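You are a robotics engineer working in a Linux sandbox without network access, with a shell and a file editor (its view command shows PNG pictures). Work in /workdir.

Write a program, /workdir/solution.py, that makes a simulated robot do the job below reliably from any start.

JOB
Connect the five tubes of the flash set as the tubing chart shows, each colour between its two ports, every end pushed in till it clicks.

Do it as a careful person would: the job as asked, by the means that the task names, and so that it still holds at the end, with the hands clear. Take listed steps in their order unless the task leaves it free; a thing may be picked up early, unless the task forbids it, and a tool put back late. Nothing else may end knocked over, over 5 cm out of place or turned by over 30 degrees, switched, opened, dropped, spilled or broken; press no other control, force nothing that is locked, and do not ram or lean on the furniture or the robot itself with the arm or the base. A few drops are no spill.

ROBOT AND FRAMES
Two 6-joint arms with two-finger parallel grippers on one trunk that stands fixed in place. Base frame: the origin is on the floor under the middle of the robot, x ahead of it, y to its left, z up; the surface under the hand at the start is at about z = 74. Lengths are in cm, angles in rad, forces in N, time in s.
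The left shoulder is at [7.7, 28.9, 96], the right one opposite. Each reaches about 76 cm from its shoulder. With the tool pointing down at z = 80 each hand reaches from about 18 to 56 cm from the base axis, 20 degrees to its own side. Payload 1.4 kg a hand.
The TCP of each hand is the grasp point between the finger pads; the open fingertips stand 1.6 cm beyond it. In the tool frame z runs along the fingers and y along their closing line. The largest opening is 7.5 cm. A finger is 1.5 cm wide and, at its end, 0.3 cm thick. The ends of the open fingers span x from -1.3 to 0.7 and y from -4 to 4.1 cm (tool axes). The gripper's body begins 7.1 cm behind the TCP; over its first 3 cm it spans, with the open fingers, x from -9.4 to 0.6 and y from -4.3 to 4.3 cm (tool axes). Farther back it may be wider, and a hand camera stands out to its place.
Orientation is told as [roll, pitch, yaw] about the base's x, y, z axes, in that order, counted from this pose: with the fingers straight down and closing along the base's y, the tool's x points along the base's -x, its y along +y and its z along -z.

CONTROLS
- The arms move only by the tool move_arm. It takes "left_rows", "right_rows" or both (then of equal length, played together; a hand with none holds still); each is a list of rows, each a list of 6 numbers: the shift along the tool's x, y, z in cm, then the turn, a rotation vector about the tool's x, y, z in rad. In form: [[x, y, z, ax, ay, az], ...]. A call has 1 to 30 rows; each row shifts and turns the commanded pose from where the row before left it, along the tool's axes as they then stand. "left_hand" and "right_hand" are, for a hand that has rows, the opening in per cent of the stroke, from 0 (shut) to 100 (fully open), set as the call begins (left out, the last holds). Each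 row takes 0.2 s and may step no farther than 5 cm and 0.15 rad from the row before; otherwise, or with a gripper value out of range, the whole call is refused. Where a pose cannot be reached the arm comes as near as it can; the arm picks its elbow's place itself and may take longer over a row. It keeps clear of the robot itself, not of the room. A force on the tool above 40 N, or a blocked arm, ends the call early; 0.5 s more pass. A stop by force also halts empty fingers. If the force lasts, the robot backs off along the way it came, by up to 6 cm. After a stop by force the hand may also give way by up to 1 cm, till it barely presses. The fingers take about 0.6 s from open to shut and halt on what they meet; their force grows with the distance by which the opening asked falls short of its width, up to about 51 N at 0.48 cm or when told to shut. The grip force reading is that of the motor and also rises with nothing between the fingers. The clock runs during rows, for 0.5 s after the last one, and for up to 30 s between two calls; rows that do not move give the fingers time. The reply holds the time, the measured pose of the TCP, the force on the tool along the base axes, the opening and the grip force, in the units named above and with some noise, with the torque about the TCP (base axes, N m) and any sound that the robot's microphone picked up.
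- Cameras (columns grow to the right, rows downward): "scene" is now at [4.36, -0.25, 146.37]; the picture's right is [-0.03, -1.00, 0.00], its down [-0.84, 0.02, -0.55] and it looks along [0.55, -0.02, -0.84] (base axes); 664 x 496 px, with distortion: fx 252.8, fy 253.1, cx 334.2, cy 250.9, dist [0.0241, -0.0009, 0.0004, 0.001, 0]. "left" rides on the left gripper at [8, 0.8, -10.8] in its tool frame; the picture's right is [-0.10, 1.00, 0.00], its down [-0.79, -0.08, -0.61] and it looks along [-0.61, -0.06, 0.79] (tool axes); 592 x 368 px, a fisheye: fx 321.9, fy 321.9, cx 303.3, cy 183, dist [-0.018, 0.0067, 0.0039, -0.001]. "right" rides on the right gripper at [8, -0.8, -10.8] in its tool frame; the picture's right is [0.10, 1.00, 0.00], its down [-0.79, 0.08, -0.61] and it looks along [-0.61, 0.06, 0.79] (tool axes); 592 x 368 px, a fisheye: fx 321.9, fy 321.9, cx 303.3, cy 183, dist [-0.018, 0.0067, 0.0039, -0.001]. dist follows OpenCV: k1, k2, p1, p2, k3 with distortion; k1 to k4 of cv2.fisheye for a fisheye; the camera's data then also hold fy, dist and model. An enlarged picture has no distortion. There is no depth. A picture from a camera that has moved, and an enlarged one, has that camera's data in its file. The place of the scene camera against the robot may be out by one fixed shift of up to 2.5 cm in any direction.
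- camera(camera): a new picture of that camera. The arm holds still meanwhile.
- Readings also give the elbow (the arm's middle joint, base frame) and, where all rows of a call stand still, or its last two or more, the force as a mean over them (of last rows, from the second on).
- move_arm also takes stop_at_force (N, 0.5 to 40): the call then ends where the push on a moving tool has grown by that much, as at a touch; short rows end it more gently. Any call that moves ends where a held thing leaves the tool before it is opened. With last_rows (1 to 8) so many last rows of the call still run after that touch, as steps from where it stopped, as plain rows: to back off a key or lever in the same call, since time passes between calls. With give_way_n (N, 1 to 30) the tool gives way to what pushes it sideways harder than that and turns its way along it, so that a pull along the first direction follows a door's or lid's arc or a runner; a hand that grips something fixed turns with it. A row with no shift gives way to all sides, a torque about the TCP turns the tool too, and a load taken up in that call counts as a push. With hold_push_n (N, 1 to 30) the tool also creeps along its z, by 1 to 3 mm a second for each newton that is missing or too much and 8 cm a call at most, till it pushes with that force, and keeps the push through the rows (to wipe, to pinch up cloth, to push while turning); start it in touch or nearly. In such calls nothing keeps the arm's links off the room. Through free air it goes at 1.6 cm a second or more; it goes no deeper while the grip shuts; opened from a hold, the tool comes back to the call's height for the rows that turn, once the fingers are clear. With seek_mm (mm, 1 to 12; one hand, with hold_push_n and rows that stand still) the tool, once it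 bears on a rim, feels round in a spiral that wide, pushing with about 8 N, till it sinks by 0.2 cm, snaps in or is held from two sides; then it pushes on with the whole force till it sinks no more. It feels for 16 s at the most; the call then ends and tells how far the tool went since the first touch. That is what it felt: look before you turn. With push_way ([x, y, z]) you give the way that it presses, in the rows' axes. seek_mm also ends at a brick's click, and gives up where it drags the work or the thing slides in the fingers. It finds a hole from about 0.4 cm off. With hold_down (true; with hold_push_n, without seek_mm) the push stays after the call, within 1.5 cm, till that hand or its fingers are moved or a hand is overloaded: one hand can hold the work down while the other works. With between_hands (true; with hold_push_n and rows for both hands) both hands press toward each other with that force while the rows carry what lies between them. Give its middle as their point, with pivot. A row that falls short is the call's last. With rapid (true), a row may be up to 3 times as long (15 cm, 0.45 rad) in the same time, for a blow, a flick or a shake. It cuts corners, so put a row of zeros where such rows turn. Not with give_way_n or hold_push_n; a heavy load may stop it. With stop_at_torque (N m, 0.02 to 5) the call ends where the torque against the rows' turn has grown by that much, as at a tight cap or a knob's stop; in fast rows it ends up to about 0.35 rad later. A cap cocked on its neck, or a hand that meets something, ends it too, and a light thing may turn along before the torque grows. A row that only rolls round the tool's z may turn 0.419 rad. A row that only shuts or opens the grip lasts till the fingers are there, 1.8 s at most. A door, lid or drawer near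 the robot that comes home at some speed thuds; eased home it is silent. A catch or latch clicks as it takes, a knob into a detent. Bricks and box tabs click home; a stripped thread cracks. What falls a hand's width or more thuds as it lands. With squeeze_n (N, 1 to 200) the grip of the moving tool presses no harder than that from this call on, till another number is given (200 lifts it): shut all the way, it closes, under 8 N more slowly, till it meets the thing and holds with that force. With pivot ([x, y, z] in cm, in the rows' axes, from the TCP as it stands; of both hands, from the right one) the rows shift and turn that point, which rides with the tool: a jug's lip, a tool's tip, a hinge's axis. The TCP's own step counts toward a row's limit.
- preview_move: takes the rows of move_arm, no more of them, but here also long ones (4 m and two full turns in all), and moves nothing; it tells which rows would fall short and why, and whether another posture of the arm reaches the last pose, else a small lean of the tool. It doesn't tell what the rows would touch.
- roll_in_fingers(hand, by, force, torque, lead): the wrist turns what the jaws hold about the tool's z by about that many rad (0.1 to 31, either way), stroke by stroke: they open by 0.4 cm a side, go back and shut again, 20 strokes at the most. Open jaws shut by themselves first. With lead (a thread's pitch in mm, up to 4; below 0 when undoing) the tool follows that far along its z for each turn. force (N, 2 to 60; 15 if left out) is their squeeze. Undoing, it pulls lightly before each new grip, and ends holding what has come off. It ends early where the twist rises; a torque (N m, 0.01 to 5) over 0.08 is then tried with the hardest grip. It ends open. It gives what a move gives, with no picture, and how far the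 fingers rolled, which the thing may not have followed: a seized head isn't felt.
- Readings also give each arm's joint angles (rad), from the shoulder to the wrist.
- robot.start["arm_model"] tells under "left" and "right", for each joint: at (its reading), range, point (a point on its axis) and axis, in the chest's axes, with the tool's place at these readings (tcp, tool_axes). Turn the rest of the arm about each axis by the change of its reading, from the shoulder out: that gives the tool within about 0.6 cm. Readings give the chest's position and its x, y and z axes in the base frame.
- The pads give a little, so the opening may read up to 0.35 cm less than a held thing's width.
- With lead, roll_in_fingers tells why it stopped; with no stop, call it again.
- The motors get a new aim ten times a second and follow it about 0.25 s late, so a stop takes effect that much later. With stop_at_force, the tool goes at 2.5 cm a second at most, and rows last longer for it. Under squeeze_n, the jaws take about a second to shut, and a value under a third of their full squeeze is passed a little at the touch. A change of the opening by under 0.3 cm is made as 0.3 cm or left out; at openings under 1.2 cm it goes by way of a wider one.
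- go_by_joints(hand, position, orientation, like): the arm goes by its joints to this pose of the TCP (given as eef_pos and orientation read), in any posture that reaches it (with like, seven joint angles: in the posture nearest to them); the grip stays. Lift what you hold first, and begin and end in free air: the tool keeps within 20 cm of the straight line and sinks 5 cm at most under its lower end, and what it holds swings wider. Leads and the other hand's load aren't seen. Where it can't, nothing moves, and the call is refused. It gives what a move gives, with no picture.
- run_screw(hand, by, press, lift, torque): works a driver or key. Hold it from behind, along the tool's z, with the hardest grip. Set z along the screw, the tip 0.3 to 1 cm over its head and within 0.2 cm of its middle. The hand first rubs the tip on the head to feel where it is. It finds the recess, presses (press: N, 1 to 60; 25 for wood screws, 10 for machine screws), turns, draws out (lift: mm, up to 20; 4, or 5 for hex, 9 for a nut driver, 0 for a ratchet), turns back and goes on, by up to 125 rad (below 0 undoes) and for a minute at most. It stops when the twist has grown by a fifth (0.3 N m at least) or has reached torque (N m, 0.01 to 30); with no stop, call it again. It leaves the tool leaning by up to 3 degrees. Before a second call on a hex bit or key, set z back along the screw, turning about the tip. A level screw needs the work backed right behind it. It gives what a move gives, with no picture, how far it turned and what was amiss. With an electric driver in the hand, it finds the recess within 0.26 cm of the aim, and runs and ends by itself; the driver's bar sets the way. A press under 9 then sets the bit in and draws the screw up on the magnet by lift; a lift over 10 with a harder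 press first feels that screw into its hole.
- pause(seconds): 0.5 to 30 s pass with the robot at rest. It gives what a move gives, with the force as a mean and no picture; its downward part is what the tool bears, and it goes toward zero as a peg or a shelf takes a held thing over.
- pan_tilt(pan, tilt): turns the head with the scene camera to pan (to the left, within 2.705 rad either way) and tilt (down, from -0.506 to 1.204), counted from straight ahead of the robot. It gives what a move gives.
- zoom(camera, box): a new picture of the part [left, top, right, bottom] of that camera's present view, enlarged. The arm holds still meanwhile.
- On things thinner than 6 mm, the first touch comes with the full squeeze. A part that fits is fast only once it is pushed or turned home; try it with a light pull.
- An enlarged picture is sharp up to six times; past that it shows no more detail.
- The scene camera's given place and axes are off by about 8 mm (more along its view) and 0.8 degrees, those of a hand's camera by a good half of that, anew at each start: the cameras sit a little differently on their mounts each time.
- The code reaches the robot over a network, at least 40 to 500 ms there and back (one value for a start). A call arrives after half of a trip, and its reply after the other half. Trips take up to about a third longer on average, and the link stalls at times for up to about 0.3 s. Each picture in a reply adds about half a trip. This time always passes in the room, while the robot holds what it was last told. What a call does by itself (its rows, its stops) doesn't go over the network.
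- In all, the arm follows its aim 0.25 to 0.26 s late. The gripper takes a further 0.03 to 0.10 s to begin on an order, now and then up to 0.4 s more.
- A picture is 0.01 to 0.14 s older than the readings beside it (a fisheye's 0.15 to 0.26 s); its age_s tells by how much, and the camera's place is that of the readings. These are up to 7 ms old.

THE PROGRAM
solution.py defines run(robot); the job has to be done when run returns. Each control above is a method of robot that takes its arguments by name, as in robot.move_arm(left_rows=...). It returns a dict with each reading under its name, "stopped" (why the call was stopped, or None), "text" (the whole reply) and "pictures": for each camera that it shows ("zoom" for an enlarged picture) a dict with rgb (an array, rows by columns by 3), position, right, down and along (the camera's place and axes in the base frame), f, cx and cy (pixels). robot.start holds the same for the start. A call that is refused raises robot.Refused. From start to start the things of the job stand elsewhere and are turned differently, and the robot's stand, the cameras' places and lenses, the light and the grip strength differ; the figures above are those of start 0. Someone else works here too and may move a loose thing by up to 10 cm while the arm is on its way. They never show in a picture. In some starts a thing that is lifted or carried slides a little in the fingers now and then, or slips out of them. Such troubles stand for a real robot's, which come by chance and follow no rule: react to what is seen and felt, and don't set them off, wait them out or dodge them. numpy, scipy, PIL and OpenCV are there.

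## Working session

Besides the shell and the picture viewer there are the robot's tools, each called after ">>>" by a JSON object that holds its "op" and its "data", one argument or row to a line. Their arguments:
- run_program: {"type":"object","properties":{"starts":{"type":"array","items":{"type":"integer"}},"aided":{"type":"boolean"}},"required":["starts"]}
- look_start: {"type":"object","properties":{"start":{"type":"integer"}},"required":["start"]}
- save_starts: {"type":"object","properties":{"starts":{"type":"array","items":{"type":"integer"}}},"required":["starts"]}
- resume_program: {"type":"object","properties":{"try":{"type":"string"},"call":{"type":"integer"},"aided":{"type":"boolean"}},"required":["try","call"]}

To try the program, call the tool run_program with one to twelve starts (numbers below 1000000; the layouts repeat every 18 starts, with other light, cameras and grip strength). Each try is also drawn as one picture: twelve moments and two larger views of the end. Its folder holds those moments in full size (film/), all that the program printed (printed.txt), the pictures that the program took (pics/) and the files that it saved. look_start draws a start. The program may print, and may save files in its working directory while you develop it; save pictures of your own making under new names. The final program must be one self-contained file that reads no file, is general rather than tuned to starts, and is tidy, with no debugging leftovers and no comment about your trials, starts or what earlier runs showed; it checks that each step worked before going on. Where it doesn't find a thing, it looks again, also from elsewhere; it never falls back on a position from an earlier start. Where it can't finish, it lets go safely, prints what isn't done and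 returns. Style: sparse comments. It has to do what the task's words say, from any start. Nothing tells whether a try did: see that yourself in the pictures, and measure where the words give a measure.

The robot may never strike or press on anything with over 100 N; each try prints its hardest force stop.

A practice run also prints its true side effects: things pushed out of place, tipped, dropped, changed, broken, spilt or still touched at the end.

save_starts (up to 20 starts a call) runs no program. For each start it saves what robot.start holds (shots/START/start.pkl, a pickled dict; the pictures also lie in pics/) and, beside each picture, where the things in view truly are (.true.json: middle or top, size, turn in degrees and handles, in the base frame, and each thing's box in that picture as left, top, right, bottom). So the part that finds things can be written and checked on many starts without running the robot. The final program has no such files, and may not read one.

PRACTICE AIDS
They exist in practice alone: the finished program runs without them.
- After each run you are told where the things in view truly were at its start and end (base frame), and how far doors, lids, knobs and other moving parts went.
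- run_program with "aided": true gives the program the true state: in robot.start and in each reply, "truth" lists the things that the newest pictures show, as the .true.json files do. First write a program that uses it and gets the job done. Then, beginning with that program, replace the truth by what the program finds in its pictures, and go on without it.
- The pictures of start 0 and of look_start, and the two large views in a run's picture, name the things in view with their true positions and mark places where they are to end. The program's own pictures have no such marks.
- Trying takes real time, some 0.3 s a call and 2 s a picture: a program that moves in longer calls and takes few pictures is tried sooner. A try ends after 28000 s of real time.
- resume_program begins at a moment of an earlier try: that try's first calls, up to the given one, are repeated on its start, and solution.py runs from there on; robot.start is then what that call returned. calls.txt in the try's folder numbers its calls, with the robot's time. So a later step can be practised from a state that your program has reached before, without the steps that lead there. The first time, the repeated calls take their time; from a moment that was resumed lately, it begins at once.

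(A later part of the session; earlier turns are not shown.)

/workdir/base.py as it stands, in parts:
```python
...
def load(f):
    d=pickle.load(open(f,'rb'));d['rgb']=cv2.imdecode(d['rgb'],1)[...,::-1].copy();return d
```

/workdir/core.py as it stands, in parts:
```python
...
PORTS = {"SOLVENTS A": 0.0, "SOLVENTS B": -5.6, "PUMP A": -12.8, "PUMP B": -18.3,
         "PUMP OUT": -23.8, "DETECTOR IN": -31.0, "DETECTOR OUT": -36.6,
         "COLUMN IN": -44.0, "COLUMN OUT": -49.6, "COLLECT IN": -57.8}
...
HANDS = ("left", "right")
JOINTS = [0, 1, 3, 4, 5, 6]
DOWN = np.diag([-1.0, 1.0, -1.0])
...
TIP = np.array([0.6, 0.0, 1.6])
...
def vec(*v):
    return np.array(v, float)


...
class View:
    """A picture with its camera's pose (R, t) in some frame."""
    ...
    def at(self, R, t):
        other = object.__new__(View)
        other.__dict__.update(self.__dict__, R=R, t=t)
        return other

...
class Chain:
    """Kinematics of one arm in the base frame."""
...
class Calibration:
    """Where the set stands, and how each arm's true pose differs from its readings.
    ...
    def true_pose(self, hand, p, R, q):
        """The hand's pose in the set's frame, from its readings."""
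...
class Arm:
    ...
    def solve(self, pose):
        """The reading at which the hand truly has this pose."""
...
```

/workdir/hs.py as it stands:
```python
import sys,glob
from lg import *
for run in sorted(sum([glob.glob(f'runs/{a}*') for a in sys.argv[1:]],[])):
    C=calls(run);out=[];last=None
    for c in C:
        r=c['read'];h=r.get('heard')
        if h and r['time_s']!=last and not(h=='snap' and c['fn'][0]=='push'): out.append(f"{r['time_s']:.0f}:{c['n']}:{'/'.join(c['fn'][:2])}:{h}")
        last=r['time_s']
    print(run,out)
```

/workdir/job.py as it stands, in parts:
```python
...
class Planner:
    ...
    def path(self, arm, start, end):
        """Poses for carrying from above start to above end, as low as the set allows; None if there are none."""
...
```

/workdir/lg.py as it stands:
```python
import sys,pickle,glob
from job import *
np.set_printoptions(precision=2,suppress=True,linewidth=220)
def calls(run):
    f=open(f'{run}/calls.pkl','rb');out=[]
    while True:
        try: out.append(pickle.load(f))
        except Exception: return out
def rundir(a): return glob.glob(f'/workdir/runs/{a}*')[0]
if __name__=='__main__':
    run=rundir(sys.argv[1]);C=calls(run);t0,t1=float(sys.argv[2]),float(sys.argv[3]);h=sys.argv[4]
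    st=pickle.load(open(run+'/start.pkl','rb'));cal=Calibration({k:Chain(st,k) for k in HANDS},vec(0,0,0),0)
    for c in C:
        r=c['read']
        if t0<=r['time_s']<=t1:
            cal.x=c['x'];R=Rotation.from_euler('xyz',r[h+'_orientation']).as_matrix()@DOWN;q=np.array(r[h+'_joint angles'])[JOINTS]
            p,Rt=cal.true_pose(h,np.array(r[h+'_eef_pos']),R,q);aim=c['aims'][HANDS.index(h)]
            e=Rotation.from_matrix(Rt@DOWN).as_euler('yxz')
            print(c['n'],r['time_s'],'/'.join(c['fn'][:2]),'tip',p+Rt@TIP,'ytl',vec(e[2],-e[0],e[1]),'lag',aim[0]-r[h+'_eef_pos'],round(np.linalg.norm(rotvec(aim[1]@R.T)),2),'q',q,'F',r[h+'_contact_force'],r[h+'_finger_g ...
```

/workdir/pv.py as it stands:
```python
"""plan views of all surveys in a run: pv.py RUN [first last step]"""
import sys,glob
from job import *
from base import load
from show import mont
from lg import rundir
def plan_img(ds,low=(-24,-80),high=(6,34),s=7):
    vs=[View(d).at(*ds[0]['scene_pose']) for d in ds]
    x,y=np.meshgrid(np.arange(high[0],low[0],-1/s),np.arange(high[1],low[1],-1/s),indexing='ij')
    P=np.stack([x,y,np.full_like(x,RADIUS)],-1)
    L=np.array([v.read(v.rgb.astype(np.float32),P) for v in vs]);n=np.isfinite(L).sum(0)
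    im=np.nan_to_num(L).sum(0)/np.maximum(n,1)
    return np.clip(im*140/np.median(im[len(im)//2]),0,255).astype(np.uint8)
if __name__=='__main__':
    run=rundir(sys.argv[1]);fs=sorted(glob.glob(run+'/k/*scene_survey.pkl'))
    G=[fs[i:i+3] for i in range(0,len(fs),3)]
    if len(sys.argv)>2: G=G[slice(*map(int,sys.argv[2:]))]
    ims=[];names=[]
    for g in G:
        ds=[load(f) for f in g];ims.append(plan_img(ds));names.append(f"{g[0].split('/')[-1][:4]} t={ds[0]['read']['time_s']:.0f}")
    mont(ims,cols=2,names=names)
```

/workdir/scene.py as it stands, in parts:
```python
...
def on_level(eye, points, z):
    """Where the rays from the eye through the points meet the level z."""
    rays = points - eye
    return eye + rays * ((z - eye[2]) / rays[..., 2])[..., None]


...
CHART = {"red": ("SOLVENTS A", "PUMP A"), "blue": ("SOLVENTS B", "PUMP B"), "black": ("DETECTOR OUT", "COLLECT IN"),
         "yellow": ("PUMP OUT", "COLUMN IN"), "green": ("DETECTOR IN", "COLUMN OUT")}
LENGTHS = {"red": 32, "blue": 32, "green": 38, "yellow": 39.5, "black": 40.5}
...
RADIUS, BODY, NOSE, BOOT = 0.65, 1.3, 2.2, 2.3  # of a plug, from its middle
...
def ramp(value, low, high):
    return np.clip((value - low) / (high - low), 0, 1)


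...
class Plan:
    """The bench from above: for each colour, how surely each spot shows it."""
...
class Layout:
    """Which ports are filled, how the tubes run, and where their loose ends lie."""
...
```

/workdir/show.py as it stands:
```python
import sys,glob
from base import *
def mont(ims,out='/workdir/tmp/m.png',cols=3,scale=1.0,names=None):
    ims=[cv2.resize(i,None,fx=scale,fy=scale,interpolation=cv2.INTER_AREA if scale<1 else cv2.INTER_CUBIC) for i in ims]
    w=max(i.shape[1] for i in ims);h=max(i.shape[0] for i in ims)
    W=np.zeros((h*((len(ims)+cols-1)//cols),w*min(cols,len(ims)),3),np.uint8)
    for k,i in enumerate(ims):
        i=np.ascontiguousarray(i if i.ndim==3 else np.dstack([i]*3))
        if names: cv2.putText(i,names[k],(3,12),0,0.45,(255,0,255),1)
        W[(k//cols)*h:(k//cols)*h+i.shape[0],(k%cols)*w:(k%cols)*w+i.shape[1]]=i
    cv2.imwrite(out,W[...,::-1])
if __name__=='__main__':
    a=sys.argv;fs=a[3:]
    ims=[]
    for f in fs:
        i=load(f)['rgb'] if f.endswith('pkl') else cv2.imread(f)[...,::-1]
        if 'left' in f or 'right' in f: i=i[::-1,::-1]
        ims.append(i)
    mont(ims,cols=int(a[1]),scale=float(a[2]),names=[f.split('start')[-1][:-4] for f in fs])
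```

```bash
cd /workdir; cat runs/012_start2/printed.txt | cut -c1-200 | grep -v "^ ...:" | head -100; python hs.py 012
```

```text
left 7 7 [0.29 0.12 0.4 ] [47.31 26.81 73.63  0.  ] (np.float64(-18.69999999999984), np.float64(-74.1000000000009))

right 7 7 [0.12 0.02 0.43] [47.33 26.96 73.66  0.  ] (np.float64(-18.69999999999984), np.float64(-74.1000000000009))

loose red(-8.9,-15.0,-91|0.95) red(-8.5,17.0,88|0.95) blu(-1.9,-28.3,90|0.97) blu(-7.2,-59.6,-101|0.96) bla(-2.8,-50.5,-92|0.85) bla(-0.8,-10.2,80|0.75) yel(-1.3,-58.7,-92|0.77) yel(-1.0,-19.3,92|0.73
[80] left connect red b0.3 [ -8.92 -14.71  -1.59   0.  ] PUMP A seen 0.06,-0.13,-0.01|0.97 down [-0.07 -0.04  0.18] F6 gap 1.33
   held [ 0.07 -0.01 -0.06] p -0.9 y -0.7|0.46 err [ 0.04  0.04 -0.04] room 0.8 push [0.1  0.31 0.5  0.68 0.82 1.01 1.44] ['snap'] [-13.   0.  -3.]
loose red(-10.6,11.9,75|0.96) blu(-1.9,-28.3,90|0.97) blu(-7.2,-59.6,-101|0.96) bla(-2.8,-50.5,-92|0.86) bla(-2.6,-11.3,111|0.00) yel(-1.3,-58.7,-92|0.77) yel(-1.0,-19.3,92|0.73) gre(-15.7,-20.0,-93|0
[146] left connect red b0.3 [-10.68  11.57   1.31   0.  ] SOLVENTS A seen -0.28,0.12,0.00|0.97 down [-0.04  0.07  0.22] F7 gap 1.33
   held [-0.05 -0.02 -0.07] p -0.5 y -0.8|0.45 err [ 0.01 -0.05  0.01] room 0.6 push [0.09 0.25 0.45 0.67 0.83 0.94 1.18 1.48] ['snap'] [-26.   1.  16.]
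loose blu(-1.9,-28.3,90|0.97) blu(-7.2,-59.6,-101|0.96) bla(-2.8,-50.5,-92|0.86) bla(-2.5,-11.3,111|0.00) yel(-1.3,-58.7,-92|0.77) yel(-1.0,-19.3,92|0.73) gre(-15.7,-20.0,-93|0.97) gre(-13.4,17.7,84|0
[216] left rake blue b3.3 [ -0.85 -31.7   -1.57   0.4 ] [ -6.5  -31.7   -1.57] down [0.05 0.04 0.47] [-0.93 -0.63  4.82]
loose blu(-7.1,-59.9,-103|0.97) blu(-6.3,-28.1,88|0.95) bla(-3.6,-49.3,-75|0.83) bla(-1.1,-10.7,67|0.65) yel(-1.4,-19.8,64|0.87) yel(-1.1,-58.4,-81|0.75) gre(-15.7,-20.0,-93|0.97) gre(-13.4,17.7,85|0.
[252] left shift yellow b4.3 [ -3.37 -23.71  -1.96   0.2 ] [ -9.9  -23.27  -1.32] seen 0.18,-0.08,0.00|0.84 down [-0.01  0.1   0.47] F5 gap 0.08
  HALTED the fingers did not close on the yellow tube
loose blu(-7.1,-59.9,-103|0.97) blu(-6.3,-28.1,88|0.95) bla(-3.6,-49.3,-74|0.83) bla(-1.1,-10.7,66|0.65) yel(-1.4,-19.7,63|0.87) yel(-1.1,-58.4,-80|0.74) gre(-15.7,-20.0,-93|0.97) gre(-13.4,17.7,85|0.
[286] left pull yellow b5.3 [ -3.78 -24.61  -1.86   0.  ] [-10.5  -26.57  -2.46] seen 0.29,-0.09,0.00|0.83 down [-0.03 -0.01  0.16] F4 gap 0.27
loose blu(-7.1,-59.9,-103|0.97) blu(-6.3,-28.1,88|0.97) bla(-4.0,-49.2,-67|0.82) bla(-0.8,-10.0,57|0.64) yel(-5.9,-23.3,29|0.95) yel(-1.0,-56.5,-80|0.74) gre(-15.7,-20.0,-93|0.97) gre(-13.4,17.7,85|0.
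[329] left pull black b15.3 [ -8.49 -34.86  -1.69   0.  ] [-11.06 -28.35  -1.24] seen 0.40,-0.05,0.00|0.81 down [-0.07  0.07  0.24] F6 gap 0.23
loose blu(-6.3,-28.1,84|0.97) blu(-7.2,-59.9,-90|0.96) bla(-1.6,-5.6,48|0.88) bla(-6.5,-42.8,-77|0.85) yel(-9.7,-15.1,77|0.91) yel(-1.8,-52.8,-73|0.86) gre(-15.7,-20.0,-93|0.97) gre(-13.4,17.7,85|0.96
[371] right shift green b0.3 [-15.69 -19.68   1.52   0.  ] [-10.97 -60.8    1.63] seen -0.03,0.21,-0.03|0.92 down [-0.01 -0.04  0.27] F6 gap 1.33
loose blu(-6.3,-28.1,84|0.97) blu(-7.2,-59.9,-91|0.96) bla(-1.6,-5.6,48|0.88) bla(-6.5,-42.8,-78|0.86) yel(-9.7,-15.1,77|0.91) yel(-1.7,-52.8,-73|0.87) gre(-13.7,-23.5,91|0.97) gre(-10.9,-61.2,-85|0.9
[413] right connect green b0.3 [-13.71 -23.82   1.59   0.  ] DETECTOR IN seen -0.04,0.21,0.03|0.97 down [-0.11  0.02  0.24] F5 gap 1.33
   held [ 0.08  0.02 -0.08] p -0.7 y 0.3|0.48 err [-0.01  0.05 -0.04] room 0.8 push [0.08 0.32 0.51 0.73 0.88 1.35] ['snap'] [-9.  2. -7.]
loose blu(-6.3,-28.1,84|0.97) blu(-7.2,-59.9,-91|0.96) bla(-1.6,-5.6,48|0.87) bla(-6.5,-42.8,-77|0.86) yel(-9.7,-15.1,77|0.91) yel(-1.8,-52.8,-73|0.85) gre(-10.9,-61.8,-77|0.96)
[475] right connect green b0.3 [-10.94 -61.47  -1.35   0.  ] COLUMN OUT seen -0.11,-0.25,-0.03|0.96 down [-0.06 -0.11  0.18] F10 gap 1.33
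   held [-0.1   0.03 -0.08] p -0.5 y -0.3|0.47 err [ 0.01  0.04 -0.01] room 0.6 push [0.14 0.32 0.46 0.6  0.71 0.93 1.08 1.49] ['snap'] [-23.  -1.  10.]
loose blu(-6.3,-28.0,84|0.97) blu(-7.2,-59.9,-90|0.96) bla(-1.6,-5.6,48|0.88) bla(-6.5,-42.8,-78|0.85) yel(-9.7,-15.1,77|0.91) yel(-1.8,-52.8,-73|0.84)
[539] left pull black b14.3 [-10.6  -29.23  -1.51   0.  ] [-14.09 -27.29  -1.12] seen 0.10,0.01,0.00|0.79 down [ 0.04 -0.03  0.33] F5 gap 0.27
loose blu(-6.5,-28.0,70|0.97) blu(-7.3,-59.4,-82|0.96) bla(-1.7,-5.2,42|0.89) bla(-8.1,-40.1,-68|0.88) yel(-10.7,-13.9,57|0.92) yel(-2.8,-48.6,-65|0.75)
[578] left connect yellow b0.3 [-10.84 -14.2    1.     0.  ] PUMP OUT seen -0.02,0.12,0.01|0.97 down [-0.07  0.06  0.63] F5 gap 1.37
   held [-0.1  -0.   -0.44] p 0.9 y -1.7|0.50 err [-0.05 -0.07 -0.08] room 0.8 push [0.13 0.3  0.52 0.78 0.93 1.36] ['snap'] [-16.  -1.  -0.]
loose blu(-6.5,-28.0,70|0.97) blu(-7.3,-59.4,-82|0.96) bla(-1.8,-4.7,37|0.90) bla(-8.1,-40.3,-67|0.75) yel(-2.7,-48.6,-71|0.73)
[640] right shift yellow b3.3 [ -3.97 -45.28   1.98  -0.2 ] [-14.02 -50.35   2.16] seen 0.09,0.04,0.00|0.87 down [-0.04 -0.05  0.31] F9 gap 0.19
loose blu(-6.5,-28.0,70|0.97) blu(-7.3,-59.4,-82|0.96) bla(-1.8,-4.7,37|0.90) bla(-8.1,-40.3,-69|0.90) yel(-10.7,-52.8,-27|0.97)
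[683] right connect yellow b0.3 [-10.94 -52.63  -0.46   0.  ] COLUMN IN seen -0.03,-0.13,0.01|0.97 down [ 0.01 -0.07  0.24] F15
  HALTED stopped in row 1 (right hand): the force on the tool passed its limit at 40 N (the reading
(PUMP OUT out 0.26)loose blu(-6.5,-28.0,70|0.97) blu(-7.3,-59.4,-82|0.96) bla(-1.8,-4.7,37|0.90) bla(-8.1,-40.3,-69|0.89) yel(-1.8,-55.1,-54|0.88)
[714] right pull yellow b3.3 [ -4.05 -51.84  -1.03   0.2 ] [ -8.05 -51.72  -0.5 ] seen -0.34,-0.21,0.00|0.92 down [-0.01  0.06  0.25] F6 gap 0.46
(PUMP OUT out 0.26)loose blu(-6.6,-28.3,70|0.97) blu(-7.3,-59.8,-79|0.96) bla(-1.8,-4.7,37|0.90) bla(-8.0,-40.6,-69|0.89) yel(-5.3,-54.2,-22|0.95)
[749] right connect yellow b0.3 [ -5.55 -54.06  -0.38   0.  ] COLUMN IN seen -0.21,-0.01,-0.05|0.91 down [ 0.01 -0.12  0.16] F8 gap 1.37
   held [-0.07  0.02  0.18] p 12.9 y 0.3|0.46 err [ 0.02 -0.07 -0.03] room 1.0 rim [0.09 0.16 0.23]
   held [-0.02  0.02  0.17] p 12.9 y 0.3|0.47 err [-0.02  0.06 -0.04] room 1.0 push [0.18 0.41 0.62 0.82 1.26] ['snap'] [-9. -0. -2.]
(PUMP OUT out 0.26)loose blu(-6.6,-28.3,70|0.97) blu(-7.3,-59.8,-79|0.96) bla(-1.8,-4.7,37|0.90) bla(-8.0,-40.7,-69|0.89)
[824] left shift blue b0.3 [ -6.75 -28.62   1.23   0.  ] [-9.69  8.6   1.62] seen -0.23,-0.18,0.03|0.93 down [0.04 0.05 0.24] F5 gap 1.37
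(PUMP OUT out 0.26)loose blu(-10.3,-25.1,-98|0.96) blu(-9.8,6.8,86|0.96) bla(-2.3,-3.8,6|0.87) bla(-6.9,-24.8,-23|0.87)
[868] left connect blue b0.3 [-9.84  6.48  1.49  0.  ] SOLVENTS B seen -0.27,0.03,-0.02|0.92 down [-0.04  0.03  0.24] F6 gap 1.33
   held [-0.13 -0.01  0.01] p 5.7 y -0.1|0.48 err [-0.01  0.   -0.04] room 0.9 push [0.26 0.4  0.54 0.7  0.87 0.97 1.06 1.49] ['snap'] [-24.   1.  12.]
(PUMP OUT out 0.26)loose blu(-9.8,-26.2,-82|0.95) bla(-6.7,-25.6,-17|0.90) bla(-2.3,-3.7,9|0.86)
[937] left connect blue b0.0 [ -9.81 -26.19  -1.44   0.  ] PUMP B seen -0.05,-0.22,0.09|0.77 down [-0.14 -0.19  0.24] F10 gap 1.37
   held [-0.41  0.    0.02] p 6.2 y -0.0|0.33
   held [-0.42  0.    0.02] p 6.2 y -0.0|0.33
   held [-0.42  0.    0.02] p 6.2 y -0.0|0.33
  HALTED the plug does not show well between the fingers
(PUMP OUT out 0.25)loose blu(-10.2,-21.0,325|0.00) bla(-3.1,-18.5,37|0.89) bla(-2.6,-2.7,23|0.87)
[983] left pull blue b3.3 [-12.92 -19.13  -0.62   0.  ] [-12.71 -15.14  -1.17] seen 0.06,0.08,0.00|0.82 down [-0.08 -0.04  0.38] F5 gap 0.19
(PUMP OUT out 0.26)loose blu(-12.5,-21.4,-52|0.97) bla(-3.1,-18.7,38|0.91) bla(-2.6,-2.7,23|0.87)
[1019] left shift blue b0.3 [-12.65 -21.14  -0.91   0.  ] [ -9.97 -18.97  -0.44] seen 0.03,-0.15,-0.01|0.97 down [-0.01 -0.01  0.41] F8 gap 1.29
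loose blu(-12.3,-21.6,-54|0.97) bla(-2.6,-2.7,23|0.87) bla(-2.6,-20.9,21|0.85)
[1055] left connect blue b0.3 [-12.52 -21.31  -0.95   0.  ] PUMP B seen 0.03,-0.28,-0.02|0.96 down [-0.07 -0.03  0.36] F12 gap 1.37
   held [-0.07 -0.01 -0.08] p 2.2 y -0.3|0.47 err [-0.01 -0.04 -0.12] room 0.9 push [0.13 0.27 0.5  0.71 0.87 0.98 1.36] ['snap'] [-10.  -1.  -9.]
(PUMP OUT out 0.27)loose bla(-2.6,-2.7,23|0.87) bla(-1.7,-22.0,14|0.72)
[1119] left pull black b6.3 [ -8.17 -23.43   0.17   0.  ] [-15.07 -24.61   0.2 ] seen -0.00,0.00,0.00|0.75 down [-0.1   0.02  0.4 ] F8 gap 0.27
(PUMP OUT out 0.30)loose bla(-2.4,-3.4,22|0.88) bla(-8.6,-21.6,33|0.87)
[1158] right shift black b5.3 [ -8.22 -20.65   0.8    0.  ] [ -9.31 -59.81   1.5 ] seen 0.43,-0.42,0.00|0.90 down [0.03 0.02 0.05] F6 gap 0.38
  HALTED stopped in row 18 (right hand): the held thing left the tool; the commanded pose is now th
(PUMP OUT out 0.26)loose bla(-10.4,-46.8,-50|0.90) bla(-10.0,-7.2,79|0.85)
[1197] right connect black b0.0 [-10.41 -46.76  -0.87   0.  ] COLLECT IN seen 0.08,-0.14,-0.01|0.76 down [ 0.09 -0.11  0.25] F7 gap 1.33
   held [-0.27  0.03  0.02] p 2.6 y 0.7|0.42 err [0.01 0.06 0.04] room 0.5 push [0.15 0.31 0.59 0.73 0.88 0.99 1.23 1.27 1.32] [] [-28.   0.  13.]
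  HALTED the black plug did not click into COLLECT IN
(PUMP OUT out 0.30)loose bla(-7.5,-58.3,-0|0.91) bla(-11.3,-23.3,80|0.91)
[1270] right connect black b0.3 [ -7.75 -58.27  -0.     0.  ] COLLECT IN seen -0.24,0.01,0.03|0.83 down [0.   0.01 0.13] F17 gap 1.29
   held [0.15 0.03 0.  ] p 0.2 y 0.3|0.38 err [-0.06 -0.    0.01] room 0.9 push [-0.02  0.21  0.41  0.61  0.79  0.92  1.09  1.35] ['snap'] [-29.   0.  20.]
(PUMP OUT out 0.31)loose bla(-11.7,-24.4,78|0.89)
[1335] right connect black b0.0 [-11.69 -24.44   1.36   0.  ] DETECTOR OUT seen -0.06,0.07,-0.02|0.90 down [-0.02 -0.01  0.29] F4 gap 1.33
   held [ 0.09  0.03 -0.01] p -0.9 y 0.8|0.41 err [ 0.01  0.03 -0.05] room 0.5 push [0.06 0.35 0.63 0.76 0.89 1.03 1.43] ['snap'] [-14.  -0.  -5.]
(PUMP OUT out 0.32)loose

[1398] left seat yellow b0.3 [ -1.92 -23.8    0.     0.  ] PUMP OUT gap 1.33 push [0.16 0.25 0.57 0.69 0.79] [] [-15.  -2.   2.]
loose
All five tubes are connected.
runs/012_start0 ['202:103:lean/push:snap', '263:136:lean/push:snap', '363:189:lean/push:snap', '421:222:lean/push:snap', '464:245:withdraw/perform:thud', '468:246:withdraw/perform:thud', '554:295:lean/push:snap', '613:327:lean/push:snap', '1118:606:withdraw/perform:thud, thud']
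runs/012_start1 ['144:83:lean/push:snap', '199:117:lean/push:snap', '285:164:lean/push:snap', '378:216:lean/push:snap', '506:288:lean/push:snap', '698:413:carry/pull:pop', '766:449:withdraw/perform:thud, thud', '840:498:lean/push:snap', '931:552:lean/push:snap', '1035:615:lean/push:snap', '1090:649:lean/push:snap', '1136:694:carry/pull:pop', '1194:726:rake/perform:pop', '1361:819:carry/pull:pop, thud', '1383:830:rake/perform:pop', '1423:853:carry/pull:pop', '1477:885:lean/push:snap', '1510:905:carry/pull:pop', '1563:940:carry/pull:pop', '1654:994:lean/push:snap', '1656:995:let_go/withdraw:pop', '1840:1127:lean/push:snap', '1894:1162:lean/push:snap', '1977:1210:lean/push:snap', '2010:1226:rake/perform:pop', '2108:1280:carry/pull:pop', '2205:1341:lean/push:snap']
runs/012_start2 ['132:64:lean/push:snap', '202:98:lean/push:snap', '460:216:lean/push:snap', '525:246:lean/push:snap', '625:296:lean/push:snap', '714:336:withdraw/perform:thud', '810:389:lean/push:snap', '922:444:lean/push:snap', '1104:534:lean/push:snap', '1322:645:lean/push:snap', '1383:676:lean/push:snap']
runs/012_start5 ['233:125:lean/push:snap', '336:180:lean/push:snap', '398:212:lean/push:snap', '501:266:lean/push:snap', '602:317:lean/push:snap', '665:350:lean/push:snap', '769:403:lean/push:snap', '908:475:lean/push:snap', '1006:526:lean/push:snap', '1068:559:lean/push:snap']
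```

```bash
cd /workdir; python lg.py 012_start2 683 716 right | cut -c1-260; python pv.py 012_start2 8 24 1
```

```text
321 683.4 withdraw/perform tip [-30.01 -79.2   24.33] ytl [-1.06 -0.03  0.03] lag [-0.08 -0.01  0.  ] 0.0 q [-1.1   0.15  1.6   1.39  1.57  0.  ] F [0.2, -1.5, 0.0] 1.79  
322 683.4 overview/survey tip [-30.01 -79.2   24.33] ytl [-1.06 -0.03  0.03] lag [-0.08 -0.01  0.  ] 0.0 q [-1.1   0.15  1.6   1.39  1.57  0.  ] F [0.2, -1.5, 0.0] 1.79  
323 683.4 overview/survey tip [-30.01 -79.2   24.33] ytl [-1.06 -0.03  0.03] lag [-0.08 -0.01  0.  ] 0.0 q [-1.1   0.15  1.6   1.39  1.57  0.  ] F [0.2, -1.5, 0.0] 1.79  
324 683.4 overview/survey tip [-30.01 -79.2   24.33] ytl [-1.06 -0.03  0.03] lag [-0.08 -0.01  0.  ] 0.0 q [-1.1   0.15  1.6   1.39  1.57  0.  ] F [0.2, -1.5, 0.0] 1.79  
325 692.5 take/connect tip [-10.95 -52.71   6.16] ytl [-0.46  0.45 -0.  ] lag [ 0.01  0.08 -0.16] 0.0 q [0.21 0.18 2.35 0.21 1.87 0.66] F [-0.5, 0.2, 0.0] 2.28  
326 692.5 look_again/take tip [-10.95 -52.71   6.16] ytl [-0.46  0.45 -0.  ] lag [ 0.01  0.08 -0.16] 0.0 q [0.21 0.18 2.35 0.21 1.87 0.66] F [-0.5, 0.2, 0.0] 2.28  
327 695.0 take/connect tip [-11.17 -52.79   2.07] ytl [-0.45  0.7   0.  ] lag [0.19 0.03 0.03] 0.0 q [ 0.31  0.26  2.62 -0.33  2.06  0.68] F [0.5, 1.1, 1.2] 2.28  
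328 696.3 take/connect tip [-11.   -52.73   2.08] ytl [-0.45  0.7   0.  ] lag [ 0.19 -0.01  0.05] 0.01 q [ 0.31  0.27  2.62 -0.33  2.06  0.68] F [-1.2, -0.2, 0.4] 2.28  
329 698.4 take/connect tip [-10.95 -52.75   0.97] ytl [-0.45  0.7   0.  ] lag [ 0.14  0.01 -0.06] 0.01 q [ 0.31  0.32  2.62 -0.39  2.06  0.67] F [-1.6, -1.3, 0.4] 2.28  
330 699.8 take/connect tip [-10.97 -52.81   0.74] ytl [-0.45  0.7   0.  ] lag [ 0.14  0.07 -0.05] 0.01 q [ 0.31  0.33  2.62 -0.4   2.06  0.67] F [-0.3, 0.0, 1.5] 2.28  
331 701.3 take/connect tip [-10.93 -52.77   0.46] ytl [-0.45  0.7   0.  ] lag [0.1  0.03 0.02] 0.01 q [ 0.31  0.35  2.62 -0.41  2.06  0.67] F [-1.3, -0.6, 1.7] 2.28  
332 702.8 take/connect tip [-10.97 -52.75   0.31] ytl [-0.45  0.7  -0.  ] lag [ 0.14  0.01 -0.05] 0.01 q [ 0.31  0.35  2.62 -0.43  2.06  0.67] F [-2.0, 1.0, 5.8] 2.28  
333 704.3 take/connect tip [-10.97 -52.83   0.24] ytl [-0.45  0.7  -0.01] lag [ 0.14  0.08 -0.2 ] 0.0 q [ 0.31  0.36  2.62 -0.43  2.06  0.67] F [-8.7, 0.1, 14.4] 2.28  
334 705.4 close_on/take tip [-10.7  -52.72   0.34] ytl [-0.45  0.71 -0.  ] lag [-0.11 -0.04 -0.31] 0.0 q [ 0.32  0.36  2.62 -0.43  2.07  0.68] F [0.3, 0.6, -0.1] 2.32  stopped in row 1 (right hand): the force on the tool passed its limit 
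335 707.1 withdraw/perform tip [-10.89 -52.75   8.38] ytl [-0.45  0.7  -0.  ] lag [0.18 0.03 0.12] 0.0 q [0.32 0.01 2.53 0.02 2.07 0.68] F [-0.7, -0.6, -0.8] 1.41  
336 713.6 withdraw/perform tip [-30.22 -79.2   24.35] ytl [-1.06 -0.03  0.03] lag [ 0.13 -0.01 -0.03] 0.01 q [-1.1   0.15  1.6   1.39  1.58 -0.  ] F [0.6, 1.3, -1.3] 1.48 thud 
337 713.6 overview/survey tip [-30.22 -79.2   24.35] ytl [-1.06 -0.03  0.03] lag [ 0.13 -0.01 -0.03] 0.01 q [-1.1   0.15  1.6   1.39  1.58 -0.  ] F [0.6, 1.3, -1.3] 1.48 thud 
338 713.6 overview/survey tip [-30.22 -79.2   24.35] ytl [-1.06 -0.03  0.03] lag [ 0.13 -0.01 -0.03] 0.01 q [-1.1   0.15  1.6   1.39  1.58 -0.  ] F [0.6, 1.3, -1.3] 1.48 thud 
339 713.6 overview/survey tip [-30.22 -79.2   24.35] ytl [-1.06 -0.03  0.03] lag [ 0.13 -0.01 -0.03] 0.01 q [-1.1   0.15  1.6   1.39  1.58 -0.  ] F [0.6, 1.3, -1.3] 1.48 thud 
```

View /workdir/tmp/m.png

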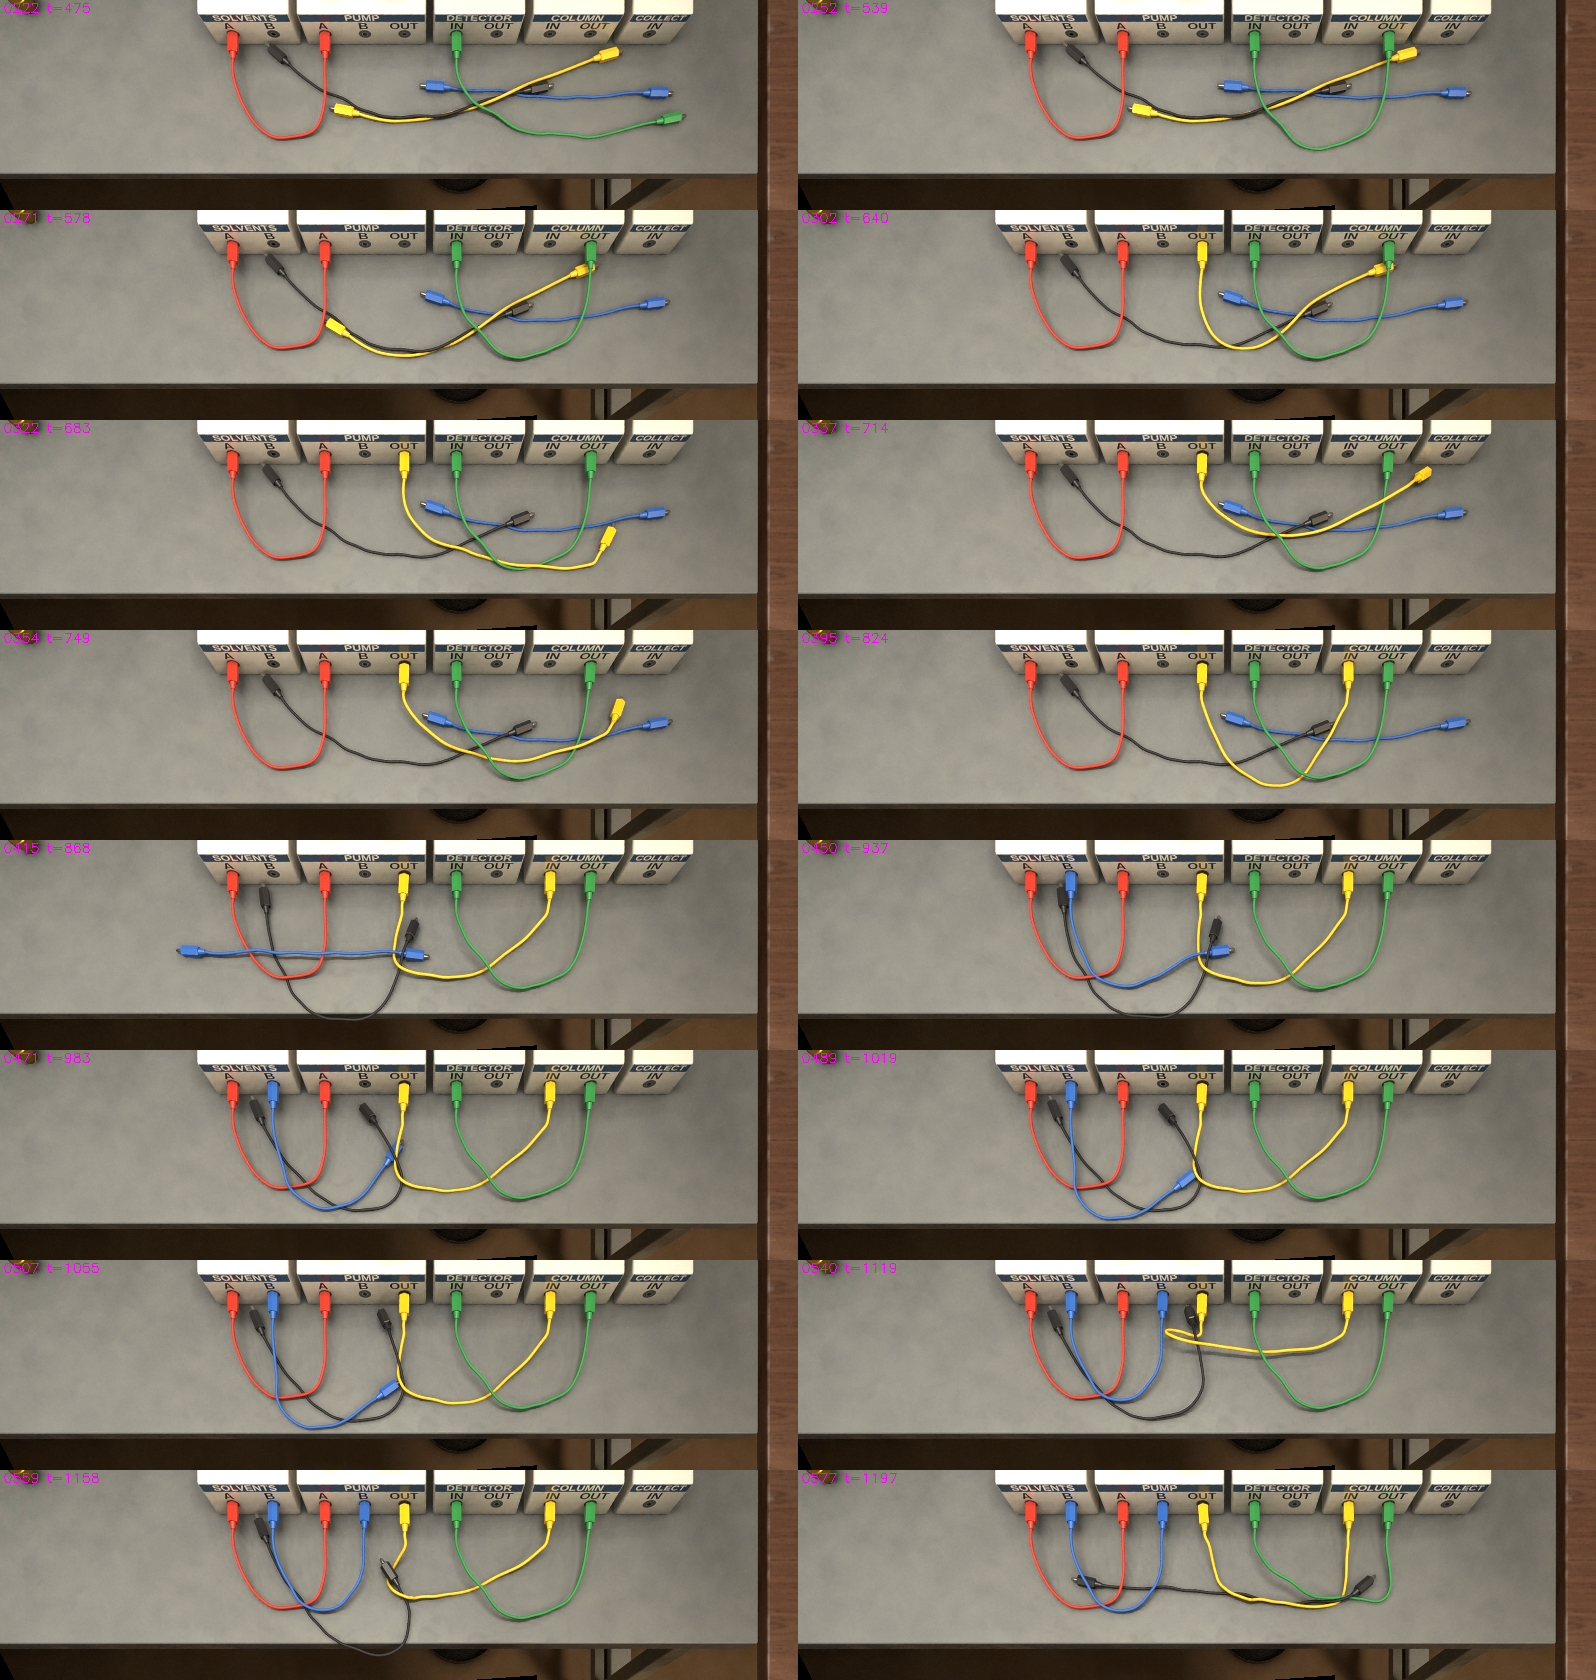

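```bash
cd /workdir; cp core.py tmp/core_v3.py; cp scene.py tmp/scene_v3.py; cp job.py tmp/job_v3.py
cat > t23.py <<'E'
"""collects (tube before, hand path, tube after) for all steps"""
import sys,glob,pickle
from job import *
from base import load
from lg import calls
from pv import plan_img
def shape(L,colour):
    line=L.lines[colour]
    if len(line)<10: return None
    plugs=[p for p in L.loose if p.colour==colour]
    if any(p.score==0 for p in plugs): return None
    P=np.c_[line[:,:2],np.full(len(line),RADIUS)];s=np.arange(len(P))/2
    ends=[];z=np.full(len(P),0.25);anch=[]
    cands=[(p.centre,False) for p in plugs]+[(vec(-BODY,PORTS[p],0),True) for p in CHART[colour] if p in L.filled]
    if len(cands)!=2: return None
    if np.linalg.norm(cands[0][0]-P[0])+np.linalg.norm(cands[1][0]-P[-1])>np.linalg.norm(cands[1][0]-P[0])+np.linalg.norm(cands[0][0]-P[-1]): cands=cands[::-1]
    for (c,a),d in zip(cands,(s,s[::-1])):
        z=np.maximum(z,0.25+((2.35*np.cos(np.clip(d/11,0,1)*np.pi/2)**2) if a else 0.4*np.clip(1-d/4,0,1)))
    P=on_level(L.plan.eye,P,z)
    P=np.vstack([cands[0][0],P,cands[1][0]])[:,:2]
    return P[:,0]+1j*P[:,1],[a for c,a in cands]
out=[]
for run in sys.argv[1:]:
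    run='runs/'+run
    fs=sorted(glob.glob(run+'/k/*scene_survey.pkl'));G=[fs[i:i+3] for i in range(0,len(fs),3)]
    C=calls(run);st=pickle.load(open(run+'/start.pkl','rb'));cal=Calibration({k:Chain(st,k) for k in HANDS},vec(0,0,0),0)
    prev=None
    for g in G:
        ds=[load(f) for f in g];n=int(g[0].split('/')[-1][:4]);t=ds[0]['read']['time_s']
        if '012_start1' in run and t>1100: break
        L=Layout(Plan([View(d).at(*ds[0]['scene_pose']) for d in ds],(-22,-78),(10,36)),(-18.8,-74.2),ds[0]['filled'])
        S={c:shape(L,c) for c in CHART}
        if prev:
            seq=[c for c in C if prev[0]<c['n']<n];path=[];hand=None
            for c in seq:
                r=c['read']
                if hand is None:
                    hs=[h for h in HANDS if r[h+'_grip_force']>20 and r[h+'_finger_gap']>0.12]
                    if not hs: continue
                    hand=hs[0]
                h=hand
                if path and r[h+'_finger_gap']>path[0][2]+0.3: break
                cal.x=c['x'];R=Rotation.from_euler('xyz',r[h+'_orientation']).as_matrix()@DOWN;q=np.array(r[h+'_joint angles'])[JOINTS]
                p,Rt=cal.true_pose(h,np.array(r[h+'_eef_pos']),R,q);e=Rotation.from_matrix(Rt@DOWN).as_euler('yxz')
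                path.append((np.r_[p+Rt@TIP,e[2]],c['fn'][:2],r[h+'_finger_gap'],r['stopped']))
            if path: out.append(dict(run=run,t=prev[3],before=prev[1],after=S,path=path,img=(prev[2],plan_img(ds))))
        prev=n,S,plan_img(ds),t
    print(run,len(out),flush=True)
pickle.dump(out,open('tmp/moves.pkl','wb'))
E
time python t23.py 011_start0 011_start2 011_start3 011_start4 012_start0 012_start1 012_start2 012_start5
```

```text
runs/011_start0 16
runs/011_start2 39
runs/011_start3 57
runs/011_start4 73
runs/012_start0 98
runs/012_start1 121
runs/012_start2 145
runs/012_start5 164
real	5m4.992s
user	4m53.782s
sys	0m3.281s
```

```bash
cd /workdir; cat > t24.py <<'E'
import sys,pickle,time
from job import *
from show import mont
np.set_printoptions(precision=2,suppress=True,linewidth=200)
N=20
def resample(P,n=N+1):
    s=np.r_[0,np.abs(np.diff(P)).cumsum()];return np.interp(np.linspace(0,s[-1],n),s,P),s[-1]
D=[]
for m in pickle.load(open('tmp/moves.pkl','rb')):
    g=m['path'][0][0];g=g[0]+1j*g[1]
    c=[(np.abs(resample(v[0],200)[0]-g).min(),k) for k,v in m['before'].items() if v and not all(v[1])]
    if not c or min(c)[0]>1.2 or len(m['path'])<2: continue
    k=min(c)[1]
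    if not m['after'][k] or any(p[3] for p in m['path']): continue
    P,an=m['before'][k];Q,an2=m['after'][k]
    f,L=resample(P,400);s=np.abs(f-g).argmin()/399*L
    if an[0] or (not an[1] and s>L/2): P,an,s=P[::-1],an[::-1],L-s
    P,L=resample(P);Q,L2=resample(Q)
    if abs(L-LENGTHS[k])>2.5 or abs(L2-LENGTHS[k])>2.5: continue
    W=np.array([p[0] for p in m['path']]);W[:,3]=np.unwrap(W[:,3]);kind=m['path'][1][1][1]
    a,b=W[0],W[1];mid=np.linspace(a,b,10)
    if kind!='pull': mid[1:-1,0]=np.minimum(mid[1:-1,0],-5.5)
    W=np.vstack([mid,W[2:]]);d=np.r_[0,np.linalg.norm(np.diff(W[:,[0,1,3]]*(1,1,6),axis=0),axis=1).cumsum()]
    W=np.array([np.interp(np.linspace(0,d[-1],25),d,w) for w in W.T]).T
    e=W[-1,0]+1j*W[-1,1];j=int(round(s/L*N))
    if abs(Q[j]-e)>abs(Q[::-1][j]-e): Q=Q[::-1]
    if abs(Q[j]-e)>3: continue
    D.append(dict(P=P,Q=Q,L=L,s=s,an=an[1],W=W,kind=kind,m=m,k=k,lift=1.8 if kind=='pull' else 4.5))
def drag(P,s,W,anch,lift,par,iters=3):
    k,tau,plug,reach,eps,res=par
    B=len(P);h=np.abs(np.diff(P)).mean(1)[:,None];arc=h*np.arange(N+1)
    th=np.unwrap(np.angle(np.diff(P)));
    A=np.clip(arc[:,:,None]-arc[:,None,:-1],0,h[:,None])-np.clip(s[:,None,None]-arc[:,None,:-1],0,h[:,None])
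    held=np.clip(1-np.abs(s[:,None]/h-0.5-np.arange(N)),0,1)>0.5;held[:,0]|=~held.any(1)
    air=np.minimum(ramp(np.abs(arc-s[:,None])/(reach*(lift[:,None]/4.5)**0.25),0.5,1),np.where(anch[:,None],ramp((arc[:,-1:]-arc)/11,0.5,1),1))
    fr=h*np.ones(N+1);fr[:,[0,-1]]+=plug*0.6;fr[:,[1,-2]]+=plug*0.4;fr=fr*np.maximum(air,res)
    stiff=np.ones(N-1);stiff[[0,-1]]=2.5
    Dm=np.diff(np.eye(N),axis=0);th0=th.copy();hold=W[:,:,0]+1j*W[:,:,1]
    now=hold[:,:1]+(A@np.exp(1j*th)[...,None])[...,0];end=now[:,-1].copy();clamp=1e4*held;clamp[:,-1]+=1e4*anch;low=now.real.min(1)
    change=0*th
    for t in range(1,W.shape[1]):
        before,bend=now.copy(),np.diff(th);before[:,-1]=np.where(anch,end,before[:,-1]);aim=th0+held*(W[:,t,3]-W[:,0,3])[:,None];old=th
        th=th+0.5*change
        for it in range(iters):
            way=np.exp(1j*th);slip=hold[:,t,None]+(A@way[...,None])[...,0]-before
            w=fr/np.hypot(np.abs(slip),eps);w[:,-1]+=300*anch
            y=np.diff(th)-bend;v=tau*stiff/np.hypot(y,0.004);ke=k*stiff/h
            H=(A.transpose(0,2,1)*w[:,None])@A*np.cos(th[:,None]-th[:,:,None])+(Dm.T*(v+ke)[:,None])@Dm+clamp[:,None]*np.eye(N)
            g=(((w*slip)[:,None]@A)[:,0]*np.conj(1j*way)).real+(v*y+ke*np.diff(th))@Dm+clamp*(th-aim)
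            th=th-np.clip(np.linalg.solve(H,g[...,None])[...,0],-0.4,0.4)
        change=th-old
        now=hold[:,t,None]+(A@np.exp(1j*th)[...,None])[...,0];low=np.minimum(low,now.real.min(1))
    return now,low
ARG=[np.array([d[k] for d in D]) for k in('P','s','W','an','lift')];Q=np.array([d['Q'] for d in D])
def err(par,**k):
    R,_=drag(*ARG,par,**k);return np.abs(R-Q)
if __name__=='__main__':
    print(len(D),Counter((d['kind'],bool(d['an'])) for d in D))
    def cost(x):
        e=err(np.exp(x));return np.log1p(e.mean(1)).mean()+0.5*np.log1p(e[:,[0,-1]].max(1)).mean()
    x=np.log([100,10,5,12,0.05,0.1]);t0=time.time();print(cost(x),time.time()-t0)
    from scipy.optimize import minimize
    r=minimize(cost,x,method='Nelder-Mead',options=dict(maxfev=350,initial_simplex=x+np.vstack([np.zeros(6),np.eye(6)*0.9])))
    par=np.exp(r.x);print(r.fun,par);e=err(par);print(np.percentile(e.mean(1),[25,50,75,90]),np.percentile(e[:,[0,-1]].max(1),[25,50,75,90]))
    np.save('tmp/par.npy',par)
E
time python t24.py
```

```text
128 Counter({('connect', True): 38, ('connect', False): 37, ('shift', False): 30, ('pull', False): 12, ('shift', True): 9, ('pull', True): 2})
1.1381299682369497 0.2034454345703125
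0.9407987846513264 [907.78  73.56  11.57  30.61   0.     0.49]
[0.46 0.7  1.33 2.09] [0.31 0.68 1.59 2.72]
real	1m7.404s
user	1m5.459s
sys	0m2.012s
```

```bash
cd /workdir; cat > t25.py <<'E'
from t24 import *
par=np.load('tmp/par.npy');print(par[4])
R,low=drag(*ARG,par);e=np.abs(R-Q)
for key in sorted({(d['kind'],bool(d['an'])) for d in D}):
    i=[j for j,d in enumerate(D) if (d['kind'],bool(d['an']))==key];print(key,len(i),np.percentile(e[i].mean(1),[50,75,90]),np.percentile(e[i][:,[0,-1]].max(1),[50,75,90]),'tail dx',np.percentile((Q-R)[i,-1].real,[5,25,50,75,95]))
def px(P): return np.c_[(34-P.imag)*7,(6-P.real)*7].round().astype(np.int32)
ims=[];names=[]
for j in np.argsort(-e[:,[0,-1]].max(1))[:14]:
    d=D[j];im=d['m']['img'][1].copy()
    cv2.polylines(im,[px(d['P'])],False,(255,255,255),1);cv2.polylines(im,[px(R[j])],False,(255,0,255),2);cv2.polylines(im,[px(d['W'][:,0]+1j*d['W'][:,1])],False,(0,255,255),1)
    ims.append(im);names.append(f"{d['m']['run'][5:]} {d['m']['t']:.0f} {d['kind']} {d['k']}")
mont(ims,cols=2,names=names)
E
python t25.py
```

```text
1.7539553843942404e-05
('connect', False) 37 [1.25 2.02 2.28] [1.4  2.38 3.07] tail dx [-1.15 -0.4   0.06  0.56  1.38]
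('connect', True) 38 [0.48 0.69 1.3 ] [0.26 0.37 0.54] tail dx [-0.15  0.04  0.14  0.22  0.45]
('pull', False) 12 [1.26 1.41 1.79] [1.21 2.21 2.8 ] tail dx [-1.03  0.03  0.36  0.7   1.25]
('pull', True) 2 [0.48 0.54 0.57] [0.42 0.53 0.6 ] tail dx [-0.15 -0.06  0.06  0.18  0.28]
('shift', False) 30 [0.55 1.06 2.18] [0.7  2.07 2.73] tail dx [-2.85 -0.77 -0.21  0.22  2.09]
('shift', True) 9 [0.78 0.92 1.47] [0.52 1.1  1.9 ] tail dx [-0.17 -0.05  0.08  0.3   0.33]
```

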